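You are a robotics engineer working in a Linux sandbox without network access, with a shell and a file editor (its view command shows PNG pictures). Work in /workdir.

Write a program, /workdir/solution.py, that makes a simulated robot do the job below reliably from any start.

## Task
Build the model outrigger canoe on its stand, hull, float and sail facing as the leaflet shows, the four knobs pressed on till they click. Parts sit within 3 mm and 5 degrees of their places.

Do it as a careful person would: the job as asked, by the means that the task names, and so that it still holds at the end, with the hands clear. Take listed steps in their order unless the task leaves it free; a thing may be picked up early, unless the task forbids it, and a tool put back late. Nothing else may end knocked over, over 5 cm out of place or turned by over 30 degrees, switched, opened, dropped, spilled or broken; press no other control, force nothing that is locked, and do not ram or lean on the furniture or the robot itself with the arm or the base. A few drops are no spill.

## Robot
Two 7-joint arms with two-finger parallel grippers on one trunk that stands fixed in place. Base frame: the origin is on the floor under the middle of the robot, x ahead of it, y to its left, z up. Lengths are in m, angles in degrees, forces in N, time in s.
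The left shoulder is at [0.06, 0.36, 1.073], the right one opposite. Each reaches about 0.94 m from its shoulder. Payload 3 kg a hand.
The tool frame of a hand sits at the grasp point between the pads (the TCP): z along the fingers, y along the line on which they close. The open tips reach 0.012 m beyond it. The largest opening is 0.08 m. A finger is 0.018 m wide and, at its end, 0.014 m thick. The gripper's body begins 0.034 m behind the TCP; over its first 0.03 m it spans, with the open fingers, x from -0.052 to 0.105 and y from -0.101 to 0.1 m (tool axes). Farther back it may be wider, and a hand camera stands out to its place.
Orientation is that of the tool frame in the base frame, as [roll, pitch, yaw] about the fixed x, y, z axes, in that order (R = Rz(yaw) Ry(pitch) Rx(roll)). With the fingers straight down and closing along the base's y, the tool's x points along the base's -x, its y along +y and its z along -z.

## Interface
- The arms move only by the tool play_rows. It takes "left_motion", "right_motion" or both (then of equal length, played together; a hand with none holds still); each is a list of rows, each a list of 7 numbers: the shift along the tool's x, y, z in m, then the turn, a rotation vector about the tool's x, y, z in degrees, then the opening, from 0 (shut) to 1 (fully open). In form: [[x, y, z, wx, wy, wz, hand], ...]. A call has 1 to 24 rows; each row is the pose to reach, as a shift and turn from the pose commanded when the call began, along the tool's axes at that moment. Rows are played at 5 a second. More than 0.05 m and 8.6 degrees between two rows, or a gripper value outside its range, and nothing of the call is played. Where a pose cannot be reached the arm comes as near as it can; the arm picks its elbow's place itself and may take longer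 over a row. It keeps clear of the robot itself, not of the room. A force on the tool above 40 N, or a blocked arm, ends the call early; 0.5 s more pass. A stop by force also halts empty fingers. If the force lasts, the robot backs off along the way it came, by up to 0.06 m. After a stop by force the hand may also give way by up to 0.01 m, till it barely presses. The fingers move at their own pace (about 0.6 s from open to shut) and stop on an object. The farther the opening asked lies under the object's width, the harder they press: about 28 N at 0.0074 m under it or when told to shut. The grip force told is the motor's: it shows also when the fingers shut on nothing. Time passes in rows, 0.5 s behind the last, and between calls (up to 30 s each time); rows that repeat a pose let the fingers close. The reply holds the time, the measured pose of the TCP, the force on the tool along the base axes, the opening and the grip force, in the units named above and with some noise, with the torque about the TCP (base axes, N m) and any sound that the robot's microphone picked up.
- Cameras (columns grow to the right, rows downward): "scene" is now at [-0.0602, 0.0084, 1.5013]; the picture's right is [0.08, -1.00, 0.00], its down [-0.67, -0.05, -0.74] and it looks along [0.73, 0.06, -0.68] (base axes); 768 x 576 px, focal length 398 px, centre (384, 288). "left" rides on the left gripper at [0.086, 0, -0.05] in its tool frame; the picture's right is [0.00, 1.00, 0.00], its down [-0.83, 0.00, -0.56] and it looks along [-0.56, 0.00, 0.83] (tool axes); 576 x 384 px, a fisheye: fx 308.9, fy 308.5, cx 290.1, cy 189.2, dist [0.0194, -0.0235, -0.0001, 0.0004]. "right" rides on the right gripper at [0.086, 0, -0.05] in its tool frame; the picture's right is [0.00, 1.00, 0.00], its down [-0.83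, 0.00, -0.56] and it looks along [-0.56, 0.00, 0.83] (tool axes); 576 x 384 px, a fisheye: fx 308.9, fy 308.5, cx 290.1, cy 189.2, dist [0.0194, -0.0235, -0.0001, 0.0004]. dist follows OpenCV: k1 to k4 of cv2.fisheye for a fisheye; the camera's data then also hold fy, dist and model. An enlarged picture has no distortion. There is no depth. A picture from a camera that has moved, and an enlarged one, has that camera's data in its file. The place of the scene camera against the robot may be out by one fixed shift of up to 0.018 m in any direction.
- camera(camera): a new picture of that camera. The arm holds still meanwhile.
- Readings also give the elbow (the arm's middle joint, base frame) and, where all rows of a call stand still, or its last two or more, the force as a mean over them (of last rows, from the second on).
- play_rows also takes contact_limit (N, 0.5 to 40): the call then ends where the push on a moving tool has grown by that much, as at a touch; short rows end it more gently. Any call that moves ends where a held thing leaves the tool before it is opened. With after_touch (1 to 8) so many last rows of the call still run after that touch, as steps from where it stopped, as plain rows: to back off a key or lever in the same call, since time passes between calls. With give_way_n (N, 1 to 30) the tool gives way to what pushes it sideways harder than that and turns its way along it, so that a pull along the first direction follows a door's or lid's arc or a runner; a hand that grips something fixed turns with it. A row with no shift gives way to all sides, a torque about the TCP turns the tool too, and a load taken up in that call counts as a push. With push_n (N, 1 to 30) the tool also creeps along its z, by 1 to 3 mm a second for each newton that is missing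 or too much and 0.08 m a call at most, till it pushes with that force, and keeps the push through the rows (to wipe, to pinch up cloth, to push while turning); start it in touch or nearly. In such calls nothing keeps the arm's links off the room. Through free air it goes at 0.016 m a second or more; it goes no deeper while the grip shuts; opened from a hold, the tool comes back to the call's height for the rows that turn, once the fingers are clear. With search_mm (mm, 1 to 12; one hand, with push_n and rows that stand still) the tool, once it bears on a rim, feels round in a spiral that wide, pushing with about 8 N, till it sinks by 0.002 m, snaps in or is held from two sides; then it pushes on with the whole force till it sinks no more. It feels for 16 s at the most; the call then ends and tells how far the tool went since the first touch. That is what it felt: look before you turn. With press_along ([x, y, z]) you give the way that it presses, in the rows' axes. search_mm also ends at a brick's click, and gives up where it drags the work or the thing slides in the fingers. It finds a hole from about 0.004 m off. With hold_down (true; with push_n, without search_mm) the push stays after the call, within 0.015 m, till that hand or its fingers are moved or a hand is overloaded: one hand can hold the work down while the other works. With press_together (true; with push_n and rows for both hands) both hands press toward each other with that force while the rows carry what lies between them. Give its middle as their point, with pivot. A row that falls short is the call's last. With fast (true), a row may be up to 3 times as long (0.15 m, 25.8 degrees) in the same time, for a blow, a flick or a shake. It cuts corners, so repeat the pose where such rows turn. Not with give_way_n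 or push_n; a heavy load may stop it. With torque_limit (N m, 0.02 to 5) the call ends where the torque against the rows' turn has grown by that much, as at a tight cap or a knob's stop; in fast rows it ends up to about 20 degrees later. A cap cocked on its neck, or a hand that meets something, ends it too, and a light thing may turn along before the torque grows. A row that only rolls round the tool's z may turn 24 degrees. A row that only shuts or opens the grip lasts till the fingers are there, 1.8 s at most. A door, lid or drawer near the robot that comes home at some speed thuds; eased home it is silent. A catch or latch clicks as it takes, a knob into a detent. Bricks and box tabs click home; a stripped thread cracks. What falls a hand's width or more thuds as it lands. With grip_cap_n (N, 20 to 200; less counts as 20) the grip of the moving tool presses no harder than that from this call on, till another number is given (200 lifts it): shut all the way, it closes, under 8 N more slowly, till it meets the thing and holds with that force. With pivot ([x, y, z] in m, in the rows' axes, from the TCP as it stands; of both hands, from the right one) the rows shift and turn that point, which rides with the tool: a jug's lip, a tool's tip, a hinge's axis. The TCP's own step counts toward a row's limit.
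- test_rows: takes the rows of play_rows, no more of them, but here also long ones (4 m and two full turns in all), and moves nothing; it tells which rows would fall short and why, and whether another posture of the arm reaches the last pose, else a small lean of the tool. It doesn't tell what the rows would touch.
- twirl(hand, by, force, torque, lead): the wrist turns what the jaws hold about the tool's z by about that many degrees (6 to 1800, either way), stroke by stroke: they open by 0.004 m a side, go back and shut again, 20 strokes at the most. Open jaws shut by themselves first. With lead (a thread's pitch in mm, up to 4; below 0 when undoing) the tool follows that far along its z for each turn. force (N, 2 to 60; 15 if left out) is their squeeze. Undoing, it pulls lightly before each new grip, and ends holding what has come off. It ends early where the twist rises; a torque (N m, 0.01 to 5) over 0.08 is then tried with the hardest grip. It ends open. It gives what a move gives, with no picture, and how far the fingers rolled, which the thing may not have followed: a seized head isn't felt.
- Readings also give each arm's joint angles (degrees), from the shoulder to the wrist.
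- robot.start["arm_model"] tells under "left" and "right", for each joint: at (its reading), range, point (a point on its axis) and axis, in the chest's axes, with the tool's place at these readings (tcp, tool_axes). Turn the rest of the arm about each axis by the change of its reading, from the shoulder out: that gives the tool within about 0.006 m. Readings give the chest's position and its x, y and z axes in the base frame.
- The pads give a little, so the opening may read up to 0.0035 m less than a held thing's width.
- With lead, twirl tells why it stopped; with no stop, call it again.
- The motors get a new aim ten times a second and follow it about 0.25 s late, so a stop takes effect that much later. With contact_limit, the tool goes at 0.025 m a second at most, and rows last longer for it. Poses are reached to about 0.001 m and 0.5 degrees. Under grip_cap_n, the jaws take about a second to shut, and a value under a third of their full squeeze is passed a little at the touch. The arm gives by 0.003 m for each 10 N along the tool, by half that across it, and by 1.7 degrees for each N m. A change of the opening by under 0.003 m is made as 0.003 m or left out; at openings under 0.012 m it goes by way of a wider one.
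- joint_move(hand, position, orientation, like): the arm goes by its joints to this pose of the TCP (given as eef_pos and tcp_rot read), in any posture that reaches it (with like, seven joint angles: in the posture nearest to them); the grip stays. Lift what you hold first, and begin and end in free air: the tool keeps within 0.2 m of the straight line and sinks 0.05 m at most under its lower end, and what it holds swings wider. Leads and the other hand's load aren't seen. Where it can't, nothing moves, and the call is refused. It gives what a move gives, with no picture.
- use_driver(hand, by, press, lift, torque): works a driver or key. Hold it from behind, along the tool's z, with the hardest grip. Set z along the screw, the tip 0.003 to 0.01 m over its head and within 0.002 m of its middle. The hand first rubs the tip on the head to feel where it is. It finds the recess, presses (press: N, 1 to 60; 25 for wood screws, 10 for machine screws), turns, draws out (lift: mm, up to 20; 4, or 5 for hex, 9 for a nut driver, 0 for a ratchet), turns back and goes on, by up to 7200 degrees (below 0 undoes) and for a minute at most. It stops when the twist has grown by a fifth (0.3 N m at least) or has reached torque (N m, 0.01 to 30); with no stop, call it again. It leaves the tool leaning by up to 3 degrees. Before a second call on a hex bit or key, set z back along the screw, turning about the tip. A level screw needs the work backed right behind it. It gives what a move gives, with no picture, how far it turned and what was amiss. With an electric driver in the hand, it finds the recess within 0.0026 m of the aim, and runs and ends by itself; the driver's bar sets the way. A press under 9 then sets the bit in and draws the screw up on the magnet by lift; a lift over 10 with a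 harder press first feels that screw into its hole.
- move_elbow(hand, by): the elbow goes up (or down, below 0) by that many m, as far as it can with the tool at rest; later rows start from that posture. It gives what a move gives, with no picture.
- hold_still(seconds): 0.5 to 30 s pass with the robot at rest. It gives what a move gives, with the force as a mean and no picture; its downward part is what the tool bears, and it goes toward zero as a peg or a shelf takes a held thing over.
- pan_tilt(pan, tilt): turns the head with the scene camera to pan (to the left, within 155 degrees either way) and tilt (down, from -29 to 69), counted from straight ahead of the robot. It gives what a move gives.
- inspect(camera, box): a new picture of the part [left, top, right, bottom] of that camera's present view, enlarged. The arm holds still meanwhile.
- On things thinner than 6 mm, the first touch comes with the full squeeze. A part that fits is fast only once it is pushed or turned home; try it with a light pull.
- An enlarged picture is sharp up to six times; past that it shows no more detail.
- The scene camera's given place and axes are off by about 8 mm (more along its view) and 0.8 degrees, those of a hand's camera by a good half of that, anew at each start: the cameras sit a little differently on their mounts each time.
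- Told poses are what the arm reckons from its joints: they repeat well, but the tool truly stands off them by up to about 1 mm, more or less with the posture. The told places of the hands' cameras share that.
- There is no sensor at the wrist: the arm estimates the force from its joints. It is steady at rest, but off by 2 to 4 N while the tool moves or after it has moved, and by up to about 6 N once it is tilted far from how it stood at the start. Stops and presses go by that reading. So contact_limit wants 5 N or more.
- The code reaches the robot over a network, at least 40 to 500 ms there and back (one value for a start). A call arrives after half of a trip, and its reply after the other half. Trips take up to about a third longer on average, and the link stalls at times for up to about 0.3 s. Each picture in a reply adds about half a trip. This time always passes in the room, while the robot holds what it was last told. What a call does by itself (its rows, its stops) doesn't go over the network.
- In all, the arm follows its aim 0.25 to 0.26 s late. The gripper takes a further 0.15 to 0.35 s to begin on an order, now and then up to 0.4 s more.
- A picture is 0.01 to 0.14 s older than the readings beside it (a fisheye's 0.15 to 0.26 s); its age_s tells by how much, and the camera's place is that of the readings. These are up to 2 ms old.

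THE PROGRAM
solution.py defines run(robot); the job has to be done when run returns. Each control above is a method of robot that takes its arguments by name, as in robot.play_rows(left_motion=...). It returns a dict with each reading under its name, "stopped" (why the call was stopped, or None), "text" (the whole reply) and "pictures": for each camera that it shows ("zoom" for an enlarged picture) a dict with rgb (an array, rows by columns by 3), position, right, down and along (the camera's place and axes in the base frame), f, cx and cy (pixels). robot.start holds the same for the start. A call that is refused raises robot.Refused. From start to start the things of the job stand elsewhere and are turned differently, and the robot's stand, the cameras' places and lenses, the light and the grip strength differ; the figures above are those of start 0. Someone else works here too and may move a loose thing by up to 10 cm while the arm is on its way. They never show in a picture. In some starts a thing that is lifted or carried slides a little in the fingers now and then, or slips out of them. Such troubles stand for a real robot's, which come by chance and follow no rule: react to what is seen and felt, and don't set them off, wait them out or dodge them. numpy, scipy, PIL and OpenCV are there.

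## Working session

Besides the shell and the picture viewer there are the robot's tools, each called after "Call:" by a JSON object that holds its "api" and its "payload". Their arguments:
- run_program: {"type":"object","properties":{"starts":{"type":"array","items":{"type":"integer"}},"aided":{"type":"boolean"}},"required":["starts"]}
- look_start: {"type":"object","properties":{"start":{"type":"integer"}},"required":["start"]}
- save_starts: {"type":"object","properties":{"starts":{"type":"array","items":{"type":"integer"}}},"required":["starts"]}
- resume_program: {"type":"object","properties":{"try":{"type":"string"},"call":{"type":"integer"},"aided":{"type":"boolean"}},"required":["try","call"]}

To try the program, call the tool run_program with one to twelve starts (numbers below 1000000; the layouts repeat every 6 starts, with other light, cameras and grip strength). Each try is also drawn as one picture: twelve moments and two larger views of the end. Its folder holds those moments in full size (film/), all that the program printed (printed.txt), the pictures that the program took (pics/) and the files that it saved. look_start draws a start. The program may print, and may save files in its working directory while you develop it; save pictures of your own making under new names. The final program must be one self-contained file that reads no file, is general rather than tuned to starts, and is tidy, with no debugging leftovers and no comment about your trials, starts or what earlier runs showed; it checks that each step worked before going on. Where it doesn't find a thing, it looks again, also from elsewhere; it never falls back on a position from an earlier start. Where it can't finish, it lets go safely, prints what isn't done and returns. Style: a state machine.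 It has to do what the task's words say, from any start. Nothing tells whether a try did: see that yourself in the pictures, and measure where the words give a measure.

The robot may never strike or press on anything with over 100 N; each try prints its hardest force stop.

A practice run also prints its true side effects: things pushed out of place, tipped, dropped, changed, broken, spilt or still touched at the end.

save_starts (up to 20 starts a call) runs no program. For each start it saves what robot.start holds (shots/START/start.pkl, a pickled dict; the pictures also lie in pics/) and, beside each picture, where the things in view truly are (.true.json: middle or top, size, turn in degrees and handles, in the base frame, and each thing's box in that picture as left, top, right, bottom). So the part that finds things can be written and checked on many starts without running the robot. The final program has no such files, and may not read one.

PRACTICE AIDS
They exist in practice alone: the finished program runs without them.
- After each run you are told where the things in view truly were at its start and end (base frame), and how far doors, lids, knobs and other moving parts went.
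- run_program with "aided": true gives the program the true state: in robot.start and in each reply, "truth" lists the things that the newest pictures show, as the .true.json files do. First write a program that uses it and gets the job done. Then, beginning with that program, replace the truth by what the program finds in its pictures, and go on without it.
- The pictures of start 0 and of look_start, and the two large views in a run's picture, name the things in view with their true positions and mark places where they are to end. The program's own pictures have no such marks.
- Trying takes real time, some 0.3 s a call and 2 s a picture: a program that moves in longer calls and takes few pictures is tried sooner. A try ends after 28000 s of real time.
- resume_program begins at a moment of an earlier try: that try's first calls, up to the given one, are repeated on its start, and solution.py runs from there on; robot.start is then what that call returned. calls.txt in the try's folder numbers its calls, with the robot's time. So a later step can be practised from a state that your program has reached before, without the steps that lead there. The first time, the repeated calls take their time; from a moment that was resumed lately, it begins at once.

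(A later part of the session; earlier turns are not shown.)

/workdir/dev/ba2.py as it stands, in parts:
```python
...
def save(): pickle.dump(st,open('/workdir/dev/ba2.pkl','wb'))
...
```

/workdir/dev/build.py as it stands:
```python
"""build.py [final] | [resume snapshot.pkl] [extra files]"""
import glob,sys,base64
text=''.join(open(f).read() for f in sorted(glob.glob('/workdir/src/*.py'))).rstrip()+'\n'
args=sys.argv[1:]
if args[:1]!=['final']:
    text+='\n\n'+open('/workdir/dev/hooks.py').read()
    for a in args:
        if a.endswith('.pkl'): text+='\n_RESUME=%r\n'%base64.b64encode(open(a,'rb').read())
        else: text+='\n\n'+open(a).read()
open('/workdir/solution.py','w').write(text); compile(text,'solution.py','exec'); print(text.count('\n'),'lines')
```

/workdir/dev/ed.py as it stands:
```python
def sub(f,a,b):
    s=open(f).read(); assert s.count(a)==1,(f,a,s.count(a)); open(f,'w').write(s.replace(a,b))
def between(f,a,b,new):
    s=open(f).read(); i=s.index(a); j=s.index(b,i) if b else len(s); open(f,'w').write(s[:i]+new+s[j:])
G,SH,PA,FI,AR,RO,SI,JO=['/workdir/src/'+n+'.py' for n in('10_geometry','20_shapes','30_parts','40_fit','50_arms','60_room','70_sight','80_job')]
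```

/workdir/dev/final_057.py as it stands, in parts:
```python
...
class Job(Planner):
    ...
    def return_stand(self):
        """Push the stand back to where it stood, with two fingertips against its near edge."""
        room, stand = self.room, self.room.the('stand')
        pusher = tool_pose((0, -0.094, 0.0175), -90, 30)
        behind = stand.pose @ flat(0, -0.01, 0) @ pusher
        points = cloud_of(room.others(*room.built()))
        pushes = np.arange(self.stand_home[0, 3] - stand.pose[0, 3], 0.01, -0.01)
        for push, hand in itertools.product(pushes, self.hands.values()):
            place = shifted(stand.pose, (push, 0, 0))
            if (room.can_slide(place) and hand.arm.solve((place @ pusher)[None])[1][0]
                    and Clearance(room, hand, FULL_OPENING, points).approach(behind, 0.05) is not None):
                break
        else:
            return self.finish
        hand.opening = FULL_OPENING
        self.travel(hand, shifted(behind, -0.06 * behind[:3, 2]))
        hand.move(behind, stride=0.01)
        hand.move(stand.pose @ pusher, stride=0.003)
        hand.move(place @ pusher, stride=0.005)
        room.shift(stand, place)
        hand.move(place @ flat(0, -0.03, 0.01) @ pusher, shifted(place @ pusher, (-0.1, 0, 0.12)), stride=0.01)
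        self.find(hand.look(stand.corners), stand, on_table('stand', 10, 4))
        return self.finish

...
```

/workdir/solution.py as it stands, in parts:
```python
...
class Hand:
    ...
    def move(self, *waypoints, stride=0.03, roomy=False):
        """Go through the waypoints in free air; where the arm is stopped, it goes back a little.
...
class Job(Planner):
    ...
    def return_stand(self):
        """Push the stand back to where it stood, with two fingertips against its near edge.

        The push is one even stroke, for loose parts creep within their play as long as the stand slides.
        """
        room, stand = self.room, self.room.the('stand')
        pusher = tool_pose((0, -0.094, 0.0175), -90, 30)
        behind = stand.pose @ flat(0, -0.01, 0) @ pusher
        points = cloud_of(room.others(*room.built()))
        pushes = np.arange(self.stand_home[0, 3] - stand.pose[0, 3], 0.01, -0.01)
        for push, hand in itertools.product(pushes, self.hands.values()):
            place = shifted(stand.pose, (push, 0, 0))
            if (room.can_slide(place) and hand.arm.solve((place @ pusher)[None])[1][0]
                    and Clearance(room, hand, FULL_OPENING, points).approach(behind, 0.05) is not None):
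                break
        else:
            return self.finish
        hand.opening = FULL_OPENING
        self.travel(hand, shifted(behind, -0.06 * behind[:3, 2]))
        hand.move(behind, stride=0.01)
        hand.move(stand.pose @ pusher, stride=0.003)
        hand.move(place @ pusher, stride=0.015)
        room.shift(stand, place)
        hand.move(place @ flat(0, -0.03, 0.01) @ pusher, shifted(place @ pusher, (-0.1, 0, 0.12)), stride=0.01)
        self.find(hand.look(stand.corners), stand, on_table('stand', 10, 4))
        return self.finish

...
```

Call:
{"api": "resume_program", "payload": {"try": "058_start81", "call": 680, "aided": true}}

```text
start 81: the program ran to its end; ended at 1051 s after 19 calls; force stops 0; side effects: none; picture: runs/061_start81/film.png
truly, at the start (base frame, m): canoe stand middle [0.808, 0.098, 0.751], turned -98.0 degrees; canoe hull middle [0.662, 0.077, 0.772], turned -91.0 degrees; outrigger float middle [0.843, 0.269, 0.772], turned -2.0 degrees; canoe sail middle [0.89, -0.255, 0.859], turned 152.0 degrees; deck cover middle [0.823, 0.354, 0.763], turned -171.0 degrees; canoe seat middle [0.615, 0.337, 0.749], turned -80.0 degrees; cross boom middle [0.871, -0.083, 0.745], turned 0.0 degrees; deck cover middle [0.722, 0.469, 0.763], turned 18.0 degrees; canoe seat middle [0.825, 0.443, 0.749], turned -130.0 degrees; cross boom middle [0.795, -0.152, 0.745], turned 1.0 degrees; boom knob middle [0.579, -0.171, 0.747], turned -155.0 degrees; boom knob middle [0.742, -0.294, 0.747], turned -170.0 degrees; boom knob middle [0.722, -0.078, 0.747], turned -142.0 degrees; boom knob middle [0.675, -0.149, 0.747], turned 158.0 degrees
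truly, at the end (base frame, m): canoe stand middle [0.804, 0.101, 0.751], turned -90.0 degrees; canoe hull middle [0.849, 0.101, 0.789], turned -90.0 degrees; outrigger float middle [0.754, 0.1, 0.789], turned -90.0 degrees; canoe sail middle [0.849, 0.139, 0.889], turned -90.0 degrees; deck cover middle [0.85, 0.249, 0.826], turned 90.0 degrees; canoe seat middle [0.849, 0.186, 0.802], turned 89.0 degrees; cross boom middle [0.802, 0.159, 0.808], turned 0.0 degrees; deck cover middle [0.849, -0.047, 0.826], turned -90.0 degrees; canoe seat middle [0.849, 0.015, 0.802], turned 89.0 degrees; cross boom middle [0.801, 0.043, 0.808], turned 0.0 degrees; boom knob middle [0.849, 0.159, 0.821], turned 178.0 degrees; boom knob middle [0.849, 0.043, 0.821], turned -147.0 degrees; boom knob middle [0.754, 0.158, 0.821], turned 137.0 degrees; boom knob middle [0.754, 0.042, 0.821], turned 131.0 degrees
The canoe is built.
```

```bash
cd /workdir; python3 - <<'EOF'
exec(open('/workdir/dev/ed.py').read())
sub(JO,"hand.move(place @ pusher, stride=0.005)","hand.move(place @ pusher, stride=0.015)")
sub(JO,'''        """Push the stand back to where it stood, with two fingertips against its near edge."""
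''','''        """Push the stand back to where it stood, with two fingertips against its near edge.

        The push is one even stroke, for loose parts creep within their play as long as the stand slides.
        """
''')
EOF
python3 dev/build.py final; diff solution.py dev/final_057.py; awk 'length>120' solution.py; md5sum solution.py; cp solution.py dev/final_062.py
```

```text
2445 lines
2369,2372c2369
<         """Push the stand back to where it stood, with two fingertips against its near edge.
< 
<         The push is one even stroke, for loose parts creep within their play as long as the stand slides.
<         """
---
>         """Push the stand back to where it stood, with two fingertips against its near edge."""
2389c2386
<         hand.move(place @ pusher, stride=0.015)
---
>         hand.move(place @ pusher, stride=0.005)
92c0d5c2bf26e8cf6d1e1f8fa14d74c4  solution.py
```

Call:
{"api": "run_program", "payload": {"starts": [84,85,86,87,88,89,90,91,92,93,94,95]}}

```text
start 84: the program ran to its end; ended at 991 s after 670 calls; force stops 0; side effects: none; picture: runs/062_start84/film.png
truly, at the start (base frame, m): canoe stand middle [0.804, 0.092, 0.751], turned -93.0 degrees; canoe hull middle [0.643, 0.061, 0.772], turned -81.0 degrees; outrigger float middle [0.865, 0.28, 0.772], turned 0.0 degrees; canoe sail middle [0.852, -0.254, 0.859], turned 155.0 degrees; deck cover middle [0.826, 0.35, 0.763], turned 163.0 degrees; canoe seat middle [0.606, 0.308, 0.749], turned -85.0 degrees; cross boom middle [0.788, -0.093, 0.745], turned -10.0 degrees; deck cover middle [0.842, 0.444, 0.763], turned 35.0 degrees; canoe seat middle [0.707, 0.4, 0.749], turned -92.0 degrees; cross boom middle [0.809, -0.151, 0.745], turned 2.0 degrees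; boom knob middle [0.655, -0.194, 0.747], turned 160.0 degrees; boom knob middle [0.641, -0.245, 0.747], turned 145.0 degrees; boom knob middle [0.697, -0.166, 0.747], turned 165.0 degrees; boom knob middle [0.706, -0.224, 0.747], turned 162.0 degrees; mast holder middle [0.796, -0.229, 0.756], turned 155.0 degrees
truly, at the end (base frame, m): canoe stand middle [0.799, 0.094, 0.751], turned -90.0 degrees; canoe hull middle [0.844, 0.094, 0.789], turned -91.0 degrees; outrigger float middle [0.749, 0.094, 0.789], turned -90.0 degrees; canoe sail middle [0.844, 0.132, 0.889], turned -91.0 degrees; deck cover middle [0.842, -0.053, 0.826], turned -90.0 degrees; canoe seat middle [0.845, 0.179, 0.802], turned 90.0 degrees; cross boom middle [0.796, 0.036, 0.808], turned 0.0 degrees; deck cover middle [0.845, 0.242, 0.826], turned 89.0 degrees; canoe seat middle [0.842, 0.009, 0.802], turned 89.0 degrees; cross boom middle [0.797, 0.152, 0.808], turned -1.0 degrees; boom knob middle [0.749, 0.036, 0.821], turned 141.0 degrees; boom knob middle [0.843, 0.036, 0.821], turned 163.0 degrees; boom knob middle [0.749, 0.152, 0.821], turned 144.0 degrees; boom knob middle [0.844, 0.152, 0.821], turned -167.0 degrees
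Trouble: the stand is not where it was
The canoe is built.

start 85: the program ran to its end; ended at 872 s after 581 calls; force stops 0; side effects: none; picture: runs/062_start85/film.png
truly, at the start (base frame, m): canoe stand middle [0.829, 0.074, 0.751], turned -77.0 degrees; canoe hull middle [0.624, 0.056, 0.772], turned -91.0 degrees; outrigger float middle [0.812, 0.268, 0.772], turned -1.0 degrees; canoe sail middle [0.85, -0.276, 0.859], turned 153.0 degrees; deck cover middle [0.874, 0.346, 0.763], turned -153.0 degrees; canoe seat middle [0.78, 0.332, 0.749], turned -109.0 degrees; cross boom middle [0.802, -0.104, 0.745], turned -8.0 degrees; deck cover middle [0.804, 0.46, 0.763], turned 37.0 degrees; canoe seat middle [0.63, 0.388, 0.749], turned -99.0 degrees; cross boom middle [0.805, -0.15, 0.745], turned 2.0 degrees; boom knob middle [0.598, -0.184, 0.747], turned 168.0 degrees; boom knob middle [0.681, -0.155, 0.747], turned 169.0 degrees; boom knob middle [0.636, -0.168, 0.747], turned 179.0 degrees; boom knob middle [0.667, -0.217, 0.747], turned 169.0 degrees; mast holder middle [0.796, -0.249, 0.756], turned 153.0 degrees
truly, at the end (base frame, m): canoe stand middle [0.827, 0.073, 0.751], turned -90.0 degrees; canoe hull middle [0.872, 0.073, 0.789], turned -90.0 degrees; outrigger float middle [0.777, 0.073, 0.789], turned -90.0 degrees; canoe sail middle [0.872, 0.111, 0.889], turned -90.0 degrees; deck cover middle [0.872, 0.22, 0.826], turned 90.0 degrees; canoe seat middle [0.871, -0.012, 0.802], turned 89.0 degrees; cross boom middle [0.824, 0.015, 0.808], turned 0.0 degrees; deck cover middle [0.871, -0.076, 0.826], turned -90.0 degrees; canoe seat middle [0.872, 0.157, 0.802], turned -90.0 degrees; cross boom middle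 [0.825, 0.13, 0.808], turned 0.0 degrees; boom knob middle [0.871, 0.015, 0.821], turned -174.0 degrees; boom knob middle [0.777, 0.131, 0.821], turned -79.0 degrees; boom knob middle [0.776, 0.015, 0.821], turned -163.0 degrees; boom knob middle [0.872, 0.131, 0.821], turned 161.0 degrees
The canoe is built.

start 86: the program ran to its end; ended at 1061 s after 696 calls; force stops 0; side effects: none; picture: runs/062_start86/film.png
truly, at the start (base frame, m): canoe stand middle [0.812, 0.076, 0.751], turned -86.0 degrees; canoe hull middle [0.673, 0.027, 0.772], turned -91.0 degrees; outrigger float middle [0.95, 0.273, 0.772], turned 5.0 degrees; canoe sail middle [0.861, -0.256, 0.859], turned 171.0 degrees; deck cover middle [0.785, 0.361, 0.763], turned 176.0 degrees; canoe seat middle [0.65, 0.298, 0.749], turned -108.0 degrees; cross boom middle [0.805, -0.115, 0.745], turned -2.0 degrees; deck cover middle [0.894, 0.451, 0.763], turned 29.0 degrees; canoe seat middle [0.66, 0.367, 0.749], turned -65.0 degrees; cross boom middle [0.828, -0.168, 0.745], turned 6.0 degrees; boom knob middle [0.622, -0.21, 0.747], turned -152.0 degrees; boom knob middle [0.708, -0.278, 0.747], turned -169.0 degrees; boom knob middle [0.613, -0.061, 0.747], turned -162.0 degrees; boom knob middle [0.672, -0.232, 0.747], turned 158.0 degrees; mast holder middle [0.8, -0.246, 0.756], turned 171.0 degrees
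truly, at the end (base frame, m): canoe stand middle [0.813, 0.077, 0.751], turned -90.0 degrees; canoe hull middle [0.858, 0.077, 0.789], turned -90.0 degrees; outrigger float middle [0.763, 0.076, 0.789], turned -89.0 degrees; canoe sail middle [0.858, 0.115, 0.889], turned -90.0 degrees; deck cover middle [0.858, -0.07, 0.826], turned -90.0 degrees; canoe seat middle [0.858, 0.162, 0.802], turned 90.0 degrees; cross boom middle [0.81, 0.019, 0.808], turned 0.0 degrees; deck cover middle [0.858, 0.224, 0.826], turned 90.0 degrees; canoe seat middle [0.858, -0.008, 0.802], turned -90.0 degrees; cross boom middle [0.81, 0.135, 0.808], turned 0.0 degrees; boom knob middle [0.858, 0.019, 0.821], turned -140.0 degrees; boom knob middle [0.763, 0.018, 0.821], turned -134.0 degrees; boom knob middle [0.858, 0.135, 0.821], turned 45.0 degrees; boom knob middle [0.762, 0.134, 0.821], turned -174.0 degrees
Trouble: the knob is not where it was
The canoe is built.

start 87: the program ran to its end; ended at 1775 s after 988 calls; force stops 0; side effects: none; picture: runs/062_start87/film.png
truly, at the start (base frame, m): canoe stand middle [0.808, 0.098, 0.751], turned -98.0 degrees; canoe hull middle [0.662, 0.077, 0.772], turned -91.0 degrees; outrigger float middle [0.843, 0.269, 0.772], turned -2.0 degrees; canoe sail middle [0.89, -0.255, 0.859], turned 152.0 degrees; deck cover middle [0.823, 0.354, 0.763], turned -171.0 degrees; canoe seat middle [0.615, 0.337, 0.749], turned -80.0 degrees; cross boom middle [0.871, -0.083, 0.745], turned 0.0 degrees; deck cover middle [0.722, 0.469, 0.763], turned 18.0 degrees; canoe seat middle [0.825, 0.443, 0.749], turned -130.0 degrees; cross boom middle [0.795, -0.152, 0.745], turned 1.0 degrees; boom knob middle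 [0.579, -0.171, 0.747], turned -155.0 degrees; boom knob middle [0.742, -0.294, 0.747], turned -170.0 degrees; boom knob middle [0.722, -0.078, 0.747], turned -142.0 degrees; boom knob middle [0.675, -0.149, 0.747], turned 158.0 degrees; mast holder middle [0.836, -0.227, 0.756], turned 152.0 degrees
truly, at the end (base frame, m): canoe stand middle [0.61, 0.065, 0.751], turned -89.0 degrees; canoe hull middle [0.655, 0.066, 0.789], turned -89.0 degrees; outrigger float middle [0.56, 0.063, 0.789], turned -89.0 degrees; canoe sail middle [0.708, 0.529, 0.744], turned -180.0 degrees; deck cover middle [0.653, 0.214, 0.826], turned 91.0 degrees; canoe seat middle [0.653, 0.151, 0.802], turned 91.0 degrees; cross boom middle [0.607, 0.122, 0.808], turned 2.0 degrees; deck cover middle [0.659, -0.081, 0.826], turned -88.0 degrees; canoe seat middle [0.657, -0.019, 0.802], turned 90.0 degrees; cross boom middle [0.608, 0.007, 0.808], turned 1.0 degrees; boom knob middle [0.654, 0.124, 0.821], turned 180.0 degrees; boom knob middle [0.657, 0.008, 0.821], turned -148.0 degrees; boom knob middle [0.559, 0.121, 0.821], turned 129.0 degrees; boom knob middle [0.561, 0.005, 0.821], turned -126.0 degrees
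Trouble: the cover left the left hand
Trouble: the boom left the right hand
Trouble: the sail left the right hand
Trouble: the right arm was stopped: it fell short
Trouble: the right arm was stopped: it fell short
Trouble: the right arm was stopped: it fell short
Trouble: the right arm was stopped: it fell short
Trouble: the right arm was stopped: it fell short
Trouble: the right arm was stopped: it fell short
Trouble: the right arm was stopped: it fell short
Trouble: the right arm was stopped: it fell short
Trouble: the right arm was stopped: it fell short
Trouble: the right arm was stopped: it fell short
Trouble: the right arm was stopped: it fell short
Trouble: the right arm was stopped: it fell short
Not done: sail

start 88: the program ran to its end; ended at 1018 s after 685 calls; force stops 0; side effects: none; picture: runs/062_start88/film.png
truly, at the start (base frame, m): canoe stand middle [0.8, 0.099, 0.751], turned -92.0 degrees; canoe hull middle [0.635, 0.071, 0.772], turned -97.0 degrees; outrigger float middle [0.833, 0.268, 0.772], turned -4.0 degrees; canoe sail middle [0.87, -0.212, 0.859], turned -153.0 degrees; deck cover middle [0.925, 0.349, 0.763], turned 180.0 degrees; canoe seat middle [0.824, 0.335, 0.749], turned -54.0 degrees; cross boom middle [0.776, -0.07, 0.745], turned 0.0 degrees; deck cover middle [0.827, 0.451, 0.763], turned -20.0 degrees; canoe seat middle [0.707, 0.359, 0.749], turned -120.0 degrees; cross boom middle [0.808, -0.151, 0.745], turned 0.0 degrees; boom knob middle [0.677, -0.199, 0.747], turned -176.0 degrees; boom knob middle [0.669, -0.166, 0.747], turned 175.0 degrees; boom knob middle [0.733, -0.107, 0.747], turned -155.0 degrees; boom knob middle [0.618, -0.224, 0.747], turned -153.0 degrees; mast holder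 middle [0.815, -0.24, 0.756], turned -153.0 degrees
truly, at the end (base frame, m): canoe stand middle [0.797, 0.101, 0.751], turned -89.0 degrees; canoe hull middle [0.843, 0.102, 0.789], turned -89.0 degrees; outrigger float middle [0.748, 0.1, 0.789], turned -89.0 degrees; canoe sail middle [0.842, 0.14, 0.889], turned -89.0 degrees; deck cover middle [0.84, 0.249, 0.826], turned 91.0 degrees; canoe seat middle [0.844, 0.017, 0.802], turned -90.0 degrees; cross boom middle [0.795, 0.042, 0.808], turned -178.0 degrees; deck cover middle [0.845, -0.046, 0.826], turned -89.0 degrees; canoe seat middle [0.842, 0.186, 0.802], turned 91.0 degrees; cross boom middle [0.794, 0.159, 0.808], turned 1.0 degrees; boom knob middle [0.748, 0.042, 0.821], turned 174.0 degrees; boom knob middle [0.842, 0.16, 0.821], turned 150.0 degrees; boom knob middle [0.747, 0.158, 0.821], turned 69.0 degrees; boom knob middle [0.843, 0.044, 0.821], turned -134.0 degrees
Trouble: the cover left the left hand
Trouble: the knob is not where it was
The canoe is built.

start 89: the program ran to its end; ended at 927 s after 641 calls; force stops 1, the hardest at 41 N; side effects: none; picture: runs/062_start89/film.png
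truly, at the start (base frame, m): canoe stand middle [0.806, 0.091, 0.751], turned -95.0 degrees; canoe hull middle [0.654, 0.05, 0.772], turned -95.0 degrees; outrigger float middle [0.806, 0.269, 0.772], turned 2.0 degrees; canoe sail middle [0.859, -0.279, 0.859], turned -175.0 degrees; deck cover middle [0.791, 0.345, 0.763], turned 170.0 degrees; canoe seat middle [0.631, 0.345, 0.749], turned -79.0 degrees; cross boom middle [0.801, -0.088, 0.745], turned 0.0 degrees; deck cover middle [0.804, 0.453, 0.763], turned 34.0 degrees; canoe seat middle [0.668, 0.4, 0.749], turned -81.0 degrees; cross boom middle [0.855, -0.143, 0.745], turned 6.0 degrees; boom knob middle [0.755, -0.181, 0.747], turned -156.0 degrees; boom knob middle [0.629, -0.207, 0.747], turned 170.0 degrees; boom knob middle [0.807, -0.208, 0.747], turned -161.0 degrees; boom knob middle [0.673, -0.229, 0.747], turned 167.0 degrees; mast holder middle [0.798, -0.284, 0.756], turned -175.0 degrees
truly, at the end (base frame, m): canoe stand middle [0.808, 0.093, 0.751], turned -90.0 degrees; canoe hull middle [0.853, 0.093, 0.789], turned -90.0 degrees; outrigger float middle [0.758, 0.092, 0.789], turned -90.0 degrees; canoe sail middle [0.852, 0.132, 0.889], turned -90.0 degrees; deck cover middle [0.852, 0.241, 0.826], turned 90.0 degrees; canoe seat middle [0.853, 0.009, 0.802], turned -90.0 degrees; cross boom middle [0.806, 0.036, 0.808], turned 0.0 degrees; deck cover middle [0.853, -0.055, 0.826], turned -90.0 degrees; canoe seat middle [0.852, 0.179, 0.802], turned 91.0 degrees; cross boom middle [0.805, 0.151, 0.808], turned 0.0 degrees; boom knob middle [0.758, 0.034, 0.821], turned -121.0 degrees; boom knob middle [0.852, 0.151, 0.821], turned 174.0 degrees; boom knob middle [0.757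, 0.15, 0.821], turned -43.0 degrees; boom knob middle [0.853, 0.035, 0.821], turned 177.0 degrees
Trouble: the hull left the right hand
The canoe is built.

start 90: the program ran to its end; ended at 1529 s after 845 calls; force stops 0; side effects: none; picture: runs/062_start90/film.png
truly, at the start (base frame, m): canoe stand middle [0.804, 0.091, 0.751], turned -93.0 degrees; canoe hull middle [0.643, 0.061, 0.772], turned -81.0 degrees; outrigger float middle [0.865, 0.279, 0.772], turned 0.0 degrees; canoe sail middle [0.852, -0.254, 0.859], turned 155.0 degrees; deck cover middle [0.826, 0.349, 0.763], turned 163.0 degrees; canoe seat middle [0.606, 0.308, 0.749], turned -85.0 degrees; cross boom middle [0.788, -0.094, 0.745], turned -10.0 degrees; deck cover middle [0.842, 0.443, 0.763], turned 35.0 degrees; canoe seat middle [0.707, 0.399, 0.749], turned -92.0 degrees; cross boom middle [0.809, -0.151, 0.745], turned 2.0 degrees; boom knob middle [0.655, -0.194, 0.747], turned 160.0 degrees; boom knob middle [0.641, -0.245, 0.747], turned 145.0 degrees; boom knob middle [0.697, -0.166, 0.747], turned 165.0 degrees; boom knob middle [0.706, -0.224, 0.747], turned 162.0 degrees; mast holder middle [0.796, -0.229, 0.756], turned 155.0 degrees
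truly, at the end (base frame, m): canoe stand middle [0.804, 0.095, 0.751], turned -89.0 degrees; canoe hull middle [0.849, 0.096, 0.789], turned -89.0 degrees; outrigger float middle [0.754, 0.094, 0.789], turned -89.0 degrees; canoe sail middle [0.848, 0.134, 0.889], turned -89.0 degrees; deck cover middle [0.847, 0.243, 0.826], turned 91.0 degrees; canoe seat middle [0.848, 0.18, 0.802], turned 91.0 degrees; cross boom middle [0.802, 0.037, 0.808], turned -179.0 degrees; deck cover middle [0.851, -0.052, 0.826], turned -89.0 degrees; canoe seat middle [0.85, 0.011, 0.802], turned 90.0 degrees; cross boom middle [0.801, 0.153, 0.808], turned 1.0 degrees; boom knob middle [0.848, 0.154, 0.821], turned 164.0 degrees; boom knob middle [0.755, 0.036, 0.821], turned 174.0 degrees; boom knob middle [0.753, 0.152, 0.821], turned 138.0 degrees; boom knob middle [0.85, 0.038, 0.821], turned 173.0 degrees
Trouble: the cover left the left hand
Trouble: the seat is not where it was
Trouble: the boom left the right hand
Trouble: the sail left the right hand
The canoe is built.

start 91: the program ran to its end; ended at 1415 s after 922 calls; force stops 0; side effects: none; picture: runs/062_start91/film.png
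truly, at the start (base frame, m): canoe stand middle [0.829, 0.074, 0.751], turned -77.0 degrees; canoe hull middle [0.624, 0.056, 0.772], turned -91.0 degrees; outrigger float middle [0.813, 0.268, 0.772], turned -1.0 degrees; canoe sail middle [0.85, -0.277, 0.859], turned 153.0 degrees; deck cover middle [0.874, 0.345, 0.763], turned -153.0 degrees; canoe seat middle [0.78, 0.332, 0.749], turned -109.0 degrees; cross boom middle [0.802, -0.105, 0.745], turned -8.0 degrees; deck cover middle [0.804, 0.46, 0.763], turned 37.0 degrees; canoe seat middle [0.63, 0.388, 0.749], turned -99.0 degrees; cross boom middle [0.805, -0.15, 0.745], turned 2.0 degrees; boom knob middle [0.598, -0.184, 0.747], turned 168.0 degrees; boom knob middle [0.681, -0.155, 0.747], turned 169.0 degrees; boom knob middle [0.636, -0.168, 0.747], turned 179.0 degrees; boom knob middle [0.667, -0.217, 0.747], turned 169.0 degrees; mast holder middle [0.796, -0.249, 0.756], turned 153.0 degrees
truly, at the end (base frame, m): canoe stand middle [0.825, 0.084, 0.751], turned -89.0 degrees; canoe hull middle [0.87, 0.085, 0.789], turned -89.0 degrees; outrigger float middle [0.776, 0.082, 0.789], turned -89.0 degrees; canoe sail middle [0.869, 0.123, 0.889], turned -89.0 degrees; deck cover middle [0.866, 0.232, 0.826], turned 91.0 degrees; canoe seat middle [0.872, 0.0, 0.802], turned 91.0 degrees; cross boom middle [0.824, 0.026, 0.808], turned 2.0 degrees; deck cover middle [0.874, -0.063, 0.826], turned -88.0 degrees; canoe seat middle [0.868, 0.17, 0.802], turned -89.0 degrees; cross boom middle [0.822, 0.141, 0.808], turned 1.0 degrees; boom knob middle [0.871, 0.027, 0.821], turned -171.0 degrees; boom knob middle [0.775, 0.14, 0.821], turned -179.0 degrees; boom knob middle [0.776, 0.024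, 0.821], turned -46.0 degrees; boom knob middle [0.869, 0.143, 0.821], turned 137.0 degrees
Trouble: the float left the left hand
Trouble: the seat left the left hand
The canoe is built.

start 92: the program ran to its end; ended at 1172 s after 661 calls; force stops 0; side effects: none; picture: runs/062_start92/film.png
truly, at the start (base frame, m): canoe stand middle [0.812, 0.076, 0.751], turned -86.0 degrees; canoe hull middle [0.673, 0.027, 0.772], turned -91.0 degrees; outrigger float middle [0.95, 0.273, 0.772], turned 5.0 degrees; canoe sail middle [0.861, -0.256, 0.859], turned 171.0 degrees; deck cover middle [0.785, 0.361, 0.763], turned 176.0 degrees; canoe seat middle [0.65, 0.298, 0.749], turned -108.0 degrees; cross boom middle [0.805, -0.115, 0.745], turned -2.0 degrees; deck cover middle [0.894, 0.451, 0.763], turned 29.0 degrees; canoe seat middle [0.66, 0.367, 0.749], turned -65.0 degrees; cross boom middle [0.828, -0.168, 0.745], turned 6.0 degrees; boom knob middle [0.622, -0.21, 0.747], turned -152.0 degrees; boom knob middle [0.708, -0.278, 0.747], turned -169.0 degrees; boom knob middle [0.613, -0.061, 0.747], turned -162.0 degrees; boom knob middle [0.672, -0.232, 0.747], turned 158.0 degrees
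truly, at the end (base frame, m): canoe stand middle [0.81, 0.079, 0.751], turned -89.0 degrees; canoe hull middle [0.856, 0.08, 0.789], turned -89.0 degrees; outrigger float middle [0.761, 0.078, 0.789], turned -89.0 degrees; canoe sail middle [0.855, 0.118, 0.889], turned -89.0 degrees; deck cover middle [0.858, -0.067, 0.826], turned -89.0 degrees; canoe seat middle [0.857, -0.005, 0.802], turned -89.0 degrees; cross boom middle [0.809, 0.022, 0.808], turned 1.0 degrees; deck cover middle [0.854, 0.228, 0.826], turned 91.0 degrees; canoe seat middle [0.854, 0.165, 0.802], turned 92.0 degrees; cross boom middle [0.807, 0.137, 0.808], turned 1.0 degrees; boom knob middle [0.761, 0.02, 0.821], turned -149.0 degrees; boom knob middle [0.856, 0.022, 0.821], turned -141.0 degrees; boom knob middle [0.855, 0.138, 0.821], turned 24.0 degrees; boom knob middle [0.76, 0.136, 0.821], turned 150.0 degrees
The canoe is built.

start 93: the program ran to its end; ended at 920 s after 580 calls; force stops 0; side effects: none; picture: runs/062_start93/film.png
truly, at the start (base frame, m): canoe stand middle [0.808, 0.098, 0.751], turned -98.0 degrees; canoe hull middle [0.662, 0.077, 0.772], turned -91.0 degrees; outrigger float middle [0.843, 0.269, 0.772], turned -2.0 degrees; canoe sail middle [0.89, -0.255, 0.859], turned 152.0 degrees; deck cover middle [0.823, 0.354, 0.763], turned -171.0 degrees; canoe seat middle [0.615, 0.337, 0.749], turned -80.0 degrees; cross boom middle [0.871, -0.083, 0.745], turned 0.0 degrees; deck cover middle [0.722, 0.469, 0.763], turned 18.0 degrees; canoe seat middle [0.825, 0.443, 0.749], turned -130.0 degrees; cross boom middle [0.795, -0.152, 0.745], turned 1.0 degrees; boom knob middle [0.579, -0.171, 0.747], turned -155.0 degrees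; boom knob middle [0.742, -0.294, 0.747], turned -170.0 degrees; boom knob middle [0.722, -0.078, 0.747], turned -142.0 degrees; boom knob middle [0.675, -0.149, 0.747], turned 158.0 degrees; mast holder middle [0.836, -0.227, 0.756], turned 152.0 degrees
truly, at the end (base frame, m): canoe stand middle [0.806, 0.101, 0.751], turned -90.0 degrees; canoe hull middle [0.851, 0.101, 0.789], turned -90.0 degrees; outrigger float middle [0.756, 0.101, 0.789], turned -90.0 degrees; canoe sail middle [0.851, 0.14, 0.889], turned -90.0 degrees; deck cover middle [0.852, 0.249, 0.826], turned 90.0 degrees; canoe seat middle [0.851, 0.186, 0.802], turned 91.0 degrees; cross boom middle [0.804, 0.16, 0.808], turned 0.0 degrees; deck cover middle [0.851, -0.047, 0.826], turned -90.0 degrees; canoe seat middle [0.851, 0.016, 0.802], turned 90.0 degrees; cross boom middle [0.804, 0.043, 0.808], turned 1.0 degrees; boom knob middle [0.851, 0.159, 0.821], turned -127.0 degrees; boom knob middle [0.851, 0.043, 0.821], turned -154.0 degrees; boom knob middle [0.756, 0.159, 0.821], turned 16.0 degrees; boom knob middle [0.756, 0.043, 0.821], turned 63.0 degrees
The canoe is built.

start 94: the program ran to its end; ended at 1233 s after 725 calls; force stops 0; side effects: none; picture: runs/062_start94/film.png
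truly, at the start (base frame, m): canoe stand middle [0.8, 0.099, 0.751], turned -92.0 degrees; canoe hull middle [0.635, 0.071, 0.772], turned -97.0 degrees; outrigger float middle [0.833, 0.268, 0.772], turned -4.0 degrees; canoe sail middle [0.87, -0.212, 0.859], turned -153.0 degrees; deck cover middle [0.925, 0.349, 0.763], turned 180.0 degrees; canoe seat middle [0.824, 0.335, 0.749], turned -54.0 degrees; cross boom middle [0.776, -0.07, 0.745], turned 0.0 degrees; deck cover middle [0.827, 0.451, 0.763], turned -20.0 degrees; canoe seat middle [0.707, 0.359, 0.749], turned -120.0 degrees; cross boom middle [0.808, -0.151, 0.745], turned 0.0 degrees; boom knob middle [0.677, -0.199, 0.747], turned -176.0 degrees; boom knob middle [0.669, -0.166, 0.747], turned 175.0 degrees; boom knob middle [0.733, -0.107, 0.747], turned -155.0 degrees; boom knob middle [0.618, -0.224, 0.747], turned -153.0 degrees; mast holder middle [0.815, -0.24, 0.756], turned -153.0 degrees
truly, at the end (base frame, m): canoe stand middle [0.799, 0.101, 0.751], turned -90.0 degrees; canoe hull middle [0.843, 0.101, 0.789], turned -90.0 degrees; outrigger float middle [0.749, 0.101, 0.789], turned -90.0 degrees; canoe sail middle [0.844, 0.14, 0.889], turned -90.0 degrees; deck cover middle [0.844, -0.046, 0.826], turned -90.0 degrees; canoe seat middle [0.843, 0.016, 0.802], turned -91.0 degrees; cross boom middle [0.796, 0.044, 0.808], turned -180.0 degrees; deck cover middle [0.844, 0.249, 0.826], turned 89.0 degrees; canoe seat middle [0.843, 0.186, 0.802], turned 90.0 degrees; cross boom middle [0.796, 0.159, 0.808], turned 0.0 degrees; boom knob middle [0.844, 0.159, 0.821], turned 156.0 degrees; boom knob middle [0.749, 0.043, 0.821], turned 144.0 degrees; boom knob middle [0.749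, 0.159, 0.821], turned 97.0 degrees; boom knob middle [0.843, 0.043, 0.821], turned -150.0 degrees
Trouble: the cover is not where it was
The canoe is built.

start 95: the program ran to its end; ended at 1334 s after 677 calls; force stops 2, the hardest at 40 N; side effects: none; picture: runs/062_start95/film.png
truly, at the start (base frame, m): canoe stand middle [0.806, 0.091, 0.751], turned -95.0 degrees; canoe hull middle [0.654, 0.05, 0.772], turned -95.0 degrees; outrigger float middle [0.806, 0.269, 0.772], turned 2.0 degrees; canoe sail middle [0.859, -0.279, 0.859], turned -175.0 degrees; deck cover middle [0.791, 0.345, 0.763], turned 170.0 degrees; canoe seat middle [0.631, 0.345, 0.749], turned -79.0 degrees; cross boom middle [0.801, -0.088, 0.745], turned 0.0 degrees; deck cover middle [0.804, 0.453, 0.763], turned 34.0 degrees; canoe seat middle [0.668, 0.4, 0.749], turned -81.0 degrees; cross boom middle [0.855, -0.143, 0.745], turned 6.0 degrees; boom knob middle [0.755, -0.181, 0.747], turned -156.0 degrees; boom knob middle [0.629, -0.207, 0.747], turned 170.0 degrees; boom knob middle [0.807, -0.208, 0.747], turned -161.0 degrees; boom knob middle [0.673, -0.229, 0.747], turned 167.0 degrees; mast holder middle [0.798, -0.284, 0.756], turned -175.0 degrees
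truly, at the end (base frame, m): canoe stand middle [0.626, 0.092, 0.751], turned -90.0 degrees; canoe hull middle [0.752, -0.397, 0.772], turned -180.0 degrees; outrigger float middle [0.806, 0.269, 0.772], turned 2.0 degrees; canoe sail middle [0.859, -0.279, 0.859], turned -175.0 degrees; deck cover middle [0.791, 0.345, 0.763], turned 170.0 degrees; canoe seat middle [0.631, 0.345, 0.749], turned -79.0 degrees; cross boom middle [0.801, -0.088, 0.745], turned 0.0 degrees; deck cover middle [0.804, 0.453, 0.763], turned 34.0 degrees; canoe seat middle [0.668, 0.4, 0.749], turned -81.0 degrees; cross boom middle [0.855, -0.143, 0.745], turned 6.0 degrees; boom knob middle [0.755, -0.181, 0.747], turned -156.0 degrees; boom knob middle [0.629, -0.207, 0.747], turned 170.0 degrees; boom knob middle [0.807, -0.208, 0.747], turned -161.0 degrees; boom knob middle [0.673, -0.229, 0.747], turned 167.0 degrees
Trouble: the hull left the right hand
Trouble: the stand is not where it was
Trouble: the stand is not where it was
Trouble: the stand is not where it was
Trouble: the stand is not where it was
Trouble: the stand is not where it was
Trouble: the stand is not where it was
Trouble: the stand is not where it was
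Trouble: the hull left the right hand
Trouble: there is no free place for the hull
Trouble: there is no free place for the hull
Trouble: the hull left the right hand
Trouble: the stand is not where it was
Not done: hull, float, bow cover, stern cover, bow seat, stern seat, bow boom, stern boom, bow knob of the hull, stern knob of the hull, bow knob of the float, stern knob of the float, sail
```

```bash
cd /workdir; ls runs/062_start95/pics | wc -l; ls runs/062_start95/pics | sed -n 1,12p; ls runs/062_start95/film; cat runs/062_start95/pics/$(ls runs/062_start95/pics | grep json | sed -n 10p) | head -c 900; echo; grep -v -E "play_rows$|hold_still$|inspect$|joint_move$" runs/062_start95/calls.txt | head
```

```text
228
000_left.json
000_left.png
000_right.json
000_right.png
000_scene.json
000_scene.png
004_zoom.json
004_zoom.png
008_zoom.json
008_zoom.png
013_zoom.json
013_zoom.png
00_0s.png
01_36s.png
02_85s.png
03_132s.png
04_201s.png
05_289s.png
06_474s.png
07_656s.png
08_863s.png
09_1009s.png
10_1189s.png
11_1334s.png
{"position": [0.647, -0.0351, 0.8745], "right": [-0.9953, 0.0963, -0.001], "down": [0.079, 0.8214, 0.5649], "along": [0.0552, 0.5622, -0.8252], "f": 243.2, "cx": 296.8, "cy": 348.5, "age_s": 0.217}
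```

View /workdir/runs/062_start95/film.png

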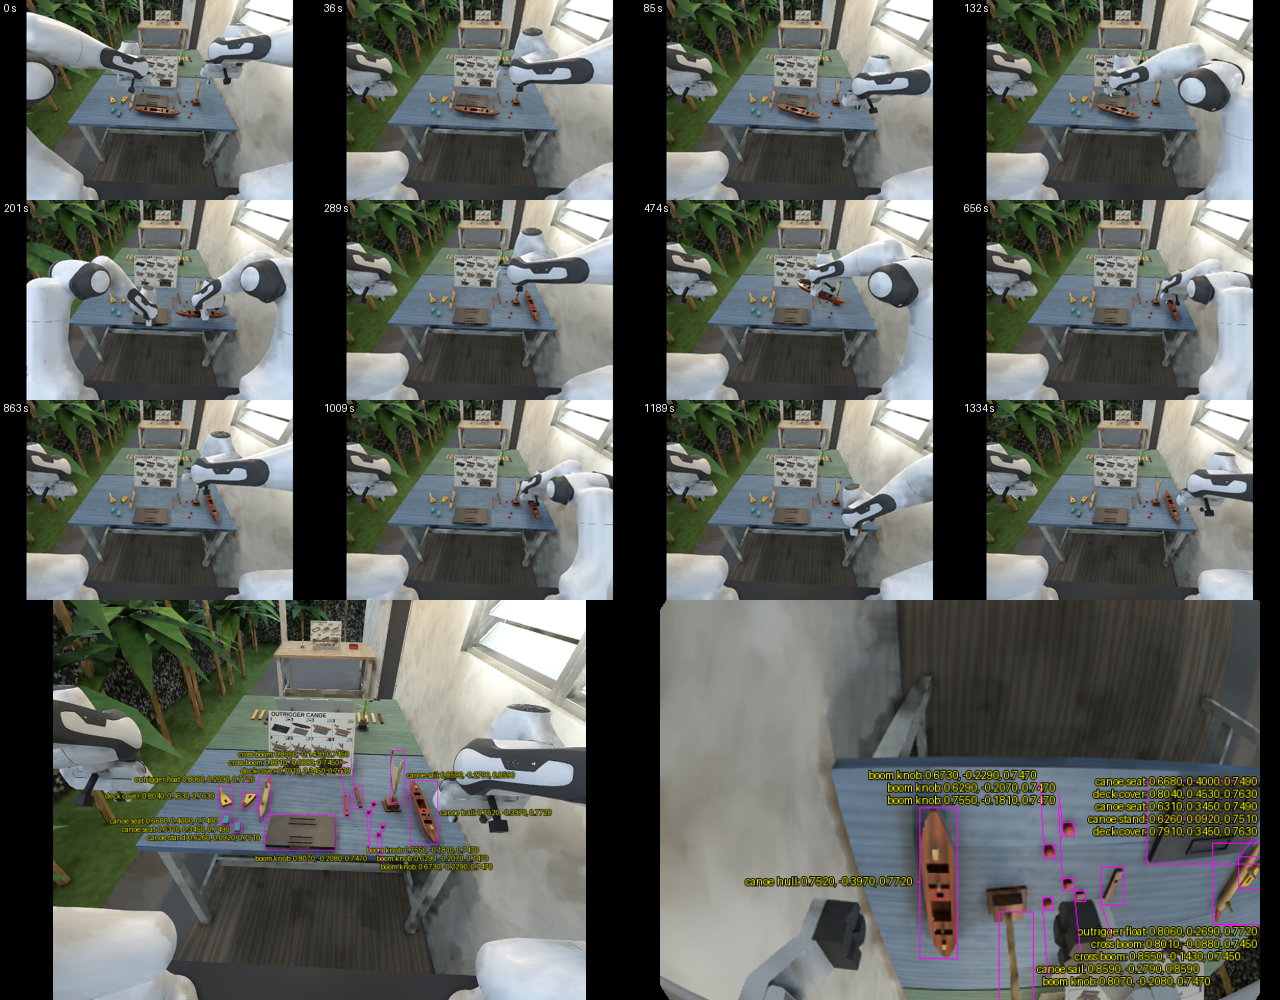

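View /workdir/runs/062_start87/film.png

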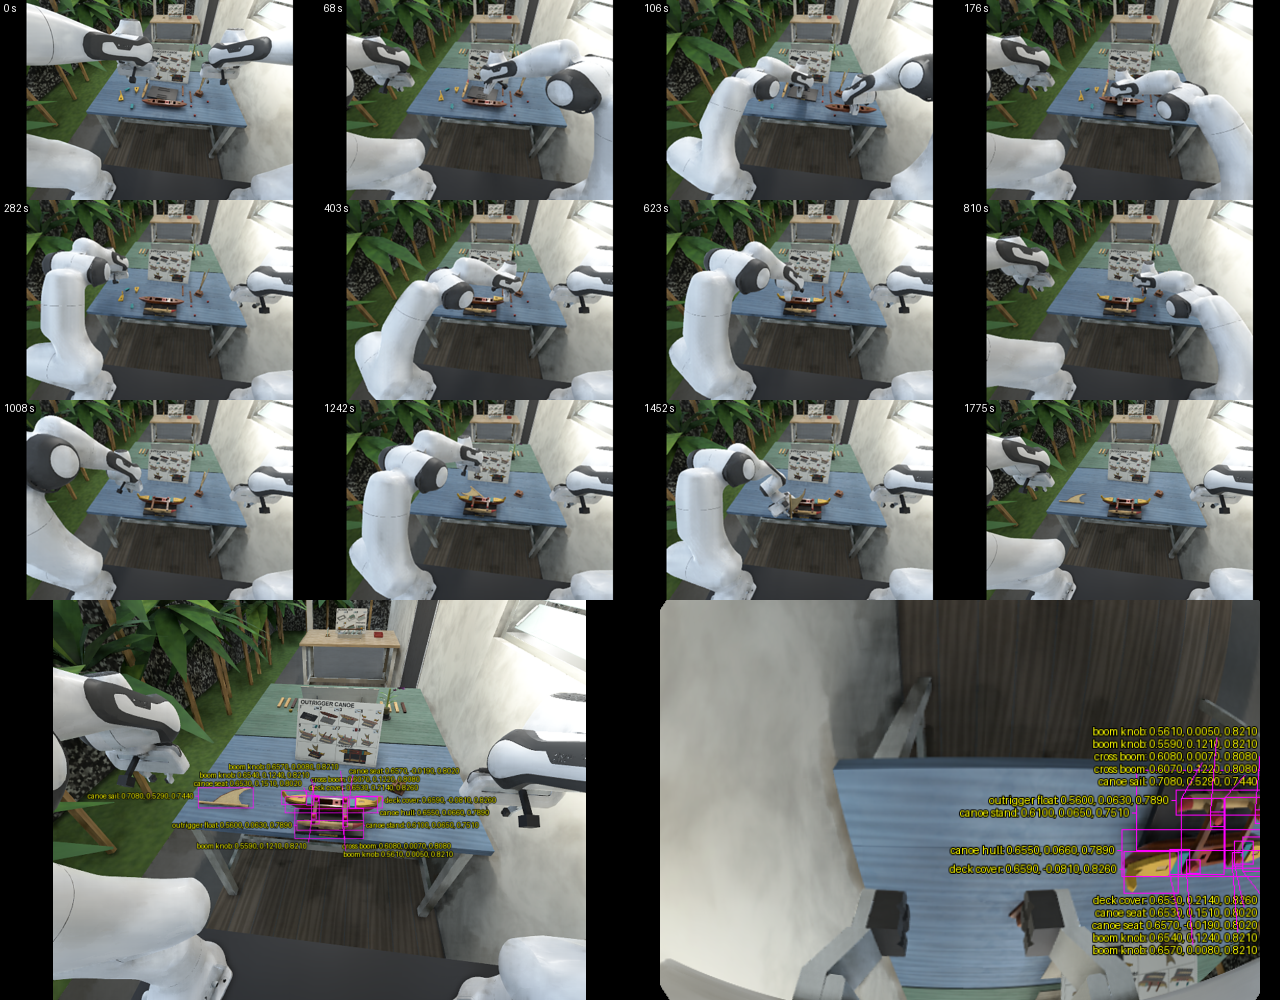

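```bash
cd /workdir; cat dev/lib.py; python3 - <<'EOF'
import glob,json
from PIL import Image, ImageDraw
d='/workdir/runs/062_start95'
fs=sorted(glob.glob(d+'/pics/*_zoom.png'))
calls=[l.split() for l in open(d+'/calls.txt')]
ins=[c for c in calls if c[-1]=='inspect']
print(len(fs),len(ins))
W,H=270,270
m=Image.new('RGB',(W*7,H*4))
for i,(f,c) in enumerate(list(zip(fs,ins))[6:34]):
    im=Image.open(f).convert('RGB'); im.thumbnail((W,H)); ImageDraw.Draw(im).text((4,4),f'{f.split("/")[-1][:3]} c{c[0]} {c[1]}s',fill='yellow')
    m.paste(im,((i%7)*W,(i//7)*H))
m.save('/workdir/pics/m95.png')
EOF
```

```text
import pickle, glob, os, sys, time
from PIL import Image
def _load(*names):
    for n in names:
        exec(compile(open(n).read(),n,'exec'),globals())
def load(f): return pickle.load(open(f,'rb'))
_load(*sorted(glob.glob('/workdir/src/*.py')))
np.set_printoptions(precision=3,suppress=True,linewidth=200,floatmode="maxprec")
def draw(view,scene,k=1,im=None,col=(0,255,0)):
    if im is None: im=cv2.resize(view.rgb,None,fx=k,fy=k,interpolation=cv2.INTER_CUBIC)
    for pr in scene:
        o=Outline(view,pr[0],pr[1],[q for q in scene if q is not pr],spacing=4)
        for u,v in (o.pixels+0.5)*k-0.5: cv2.circle(im,(int(round(u*16)),int(round(v*16))),10,col,-1,cv2.LINE_AA,4)
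    return im
def grid(ims,cols,f='/workdir/pics/m.png'):
    w=max(i.shape[1] for i in ims); h=max(i.shape[0] for i in ims)
    W=np.zeros((h*((len(ims)+cols-1)//cols),w*cols,3),np.uint8)
    for k,i in enumerate(ims): W[(k//cols)*h:(k//cols)*h+i.shape[0],(k%cols)*w:(k%cols)*w+i.shape[1]]=i
    Image.fromarray(W).save(f)
def told_pose(picture):
    axes = np.column_stack([picture['right'], picture['down'], picture['along']])
    return frame(picture['position'], Rotation.from_matrix(axes).as_matrix())
def tcp_of(p):
    h='left' if p['name'][0]=='l' else 'right'; r=p['read']
    return frame(r[h+'_eef_pos'],Rotation.from_euler('xyz',r[h+'_tcp_rot'],degrees=True).as_matrix()), r[h+'_grip_width']
NOM=frame((0.086,0,-0.0507),Rotation.from_matrix(np.c_[[0,1,0],[-.8273,0,-.5618],[-.5618,0,.8273]]).as_matrix())
def mmdeg(d): return d*[1e3,1e3,1e3,1/DEG,1/DEG,1/DEG]
import json
KIND={'canoe stand':'stand','canoe hull':'hull','outrigger float':'float','canoe sail':'sail','deck cover':'cover','canoe seat':'seat','cross boom':'boom','boom knob':'knob','mast holder':'holder','leaflet':'leaflet'}
def truth(s):
    out={}
    for f in glob.glob(f'/workdir/shots/{s}/pics/*.true.json'):
        for t in json.load(open(f))['things']:
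            k=KIND.get(t['name'])
            if k and t['centre'][0]<1.12: out[(k,tuple(t['centre']))]=t
    res=[]
    for (k,c),t in out.items():
        m=SHAPES[k].middle*[1,1,0]
        p=flat(c[0],c[1],0.74,t['yaw'])@frame(-m)
        if k=='sail':
            h=[u for (kk,_),u in out.items() if kk=='holder']; p=flat(*h[0]['centre'][:2],0.7475,t['yaw']) if h else raised(p,0.0075)
        res.append((k,p))
    return res
def cover_shape_(w):
    cov=Shape(); s=w*500
    for e in(-1,1):
        cov.box((-12,12),sorted((e*(s-2),e*(s+17))),(-9,12),'x'); cov.prism([(-13,e*(s+5)),(13,e*(s+5)),(13,e*(s+30)),(-13,e*(s+30))],-36,-6,'x')
    cov.box((-25,25),(-101,101),(-100,-32),'x'); return cov.finish()
def view_of(run,n):
    d=load(glob.glob(f'/workdir/runs/{run}*')[0]+f'/v{n:03d}.pkl')
    v=View(dict(rgb=cv2.imdecode(d['png'],1),f=d['f'],cx=d['cx'],cy=d['cy']),d['pose'],[(gripper_cover(d['width']),d['tcp'])]); v.d=d; v.fits=[]
    if d.get('balance'): v.balance=d['balance']
    elif n in(5,6): v.balance=table_tint(v)
    elif n>6:
        key=(run,d['side'])
        if key not in _BAL: _BAL[key]=view_of(run,5 if d['side']=='left' else 6).balance
        v.balance=_BAL[key]
    return v
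_BAL={}
def table_tint(v): return v.tint_at(np.array([(x,y,0.74) for x in np.arange(.56,.95,.01) for y in np.arange(-.5,.65,.01)]))
class _R:
    class Refused(Exception): pass
def job_from(path):
    snap=load(glob.glob(path)[0]); r=_R(); r.start=dict(snap['start'],pictures=snap['lens'],**snap['readings'])
    src=open('/workdir/dev/hooks.py').read(); i=src.index('def _restore'); j=src.index('_RESUME=None'); exec(src[i:j],globals())
    job=Job(r); _restore(job,snap); return job
111 111
```

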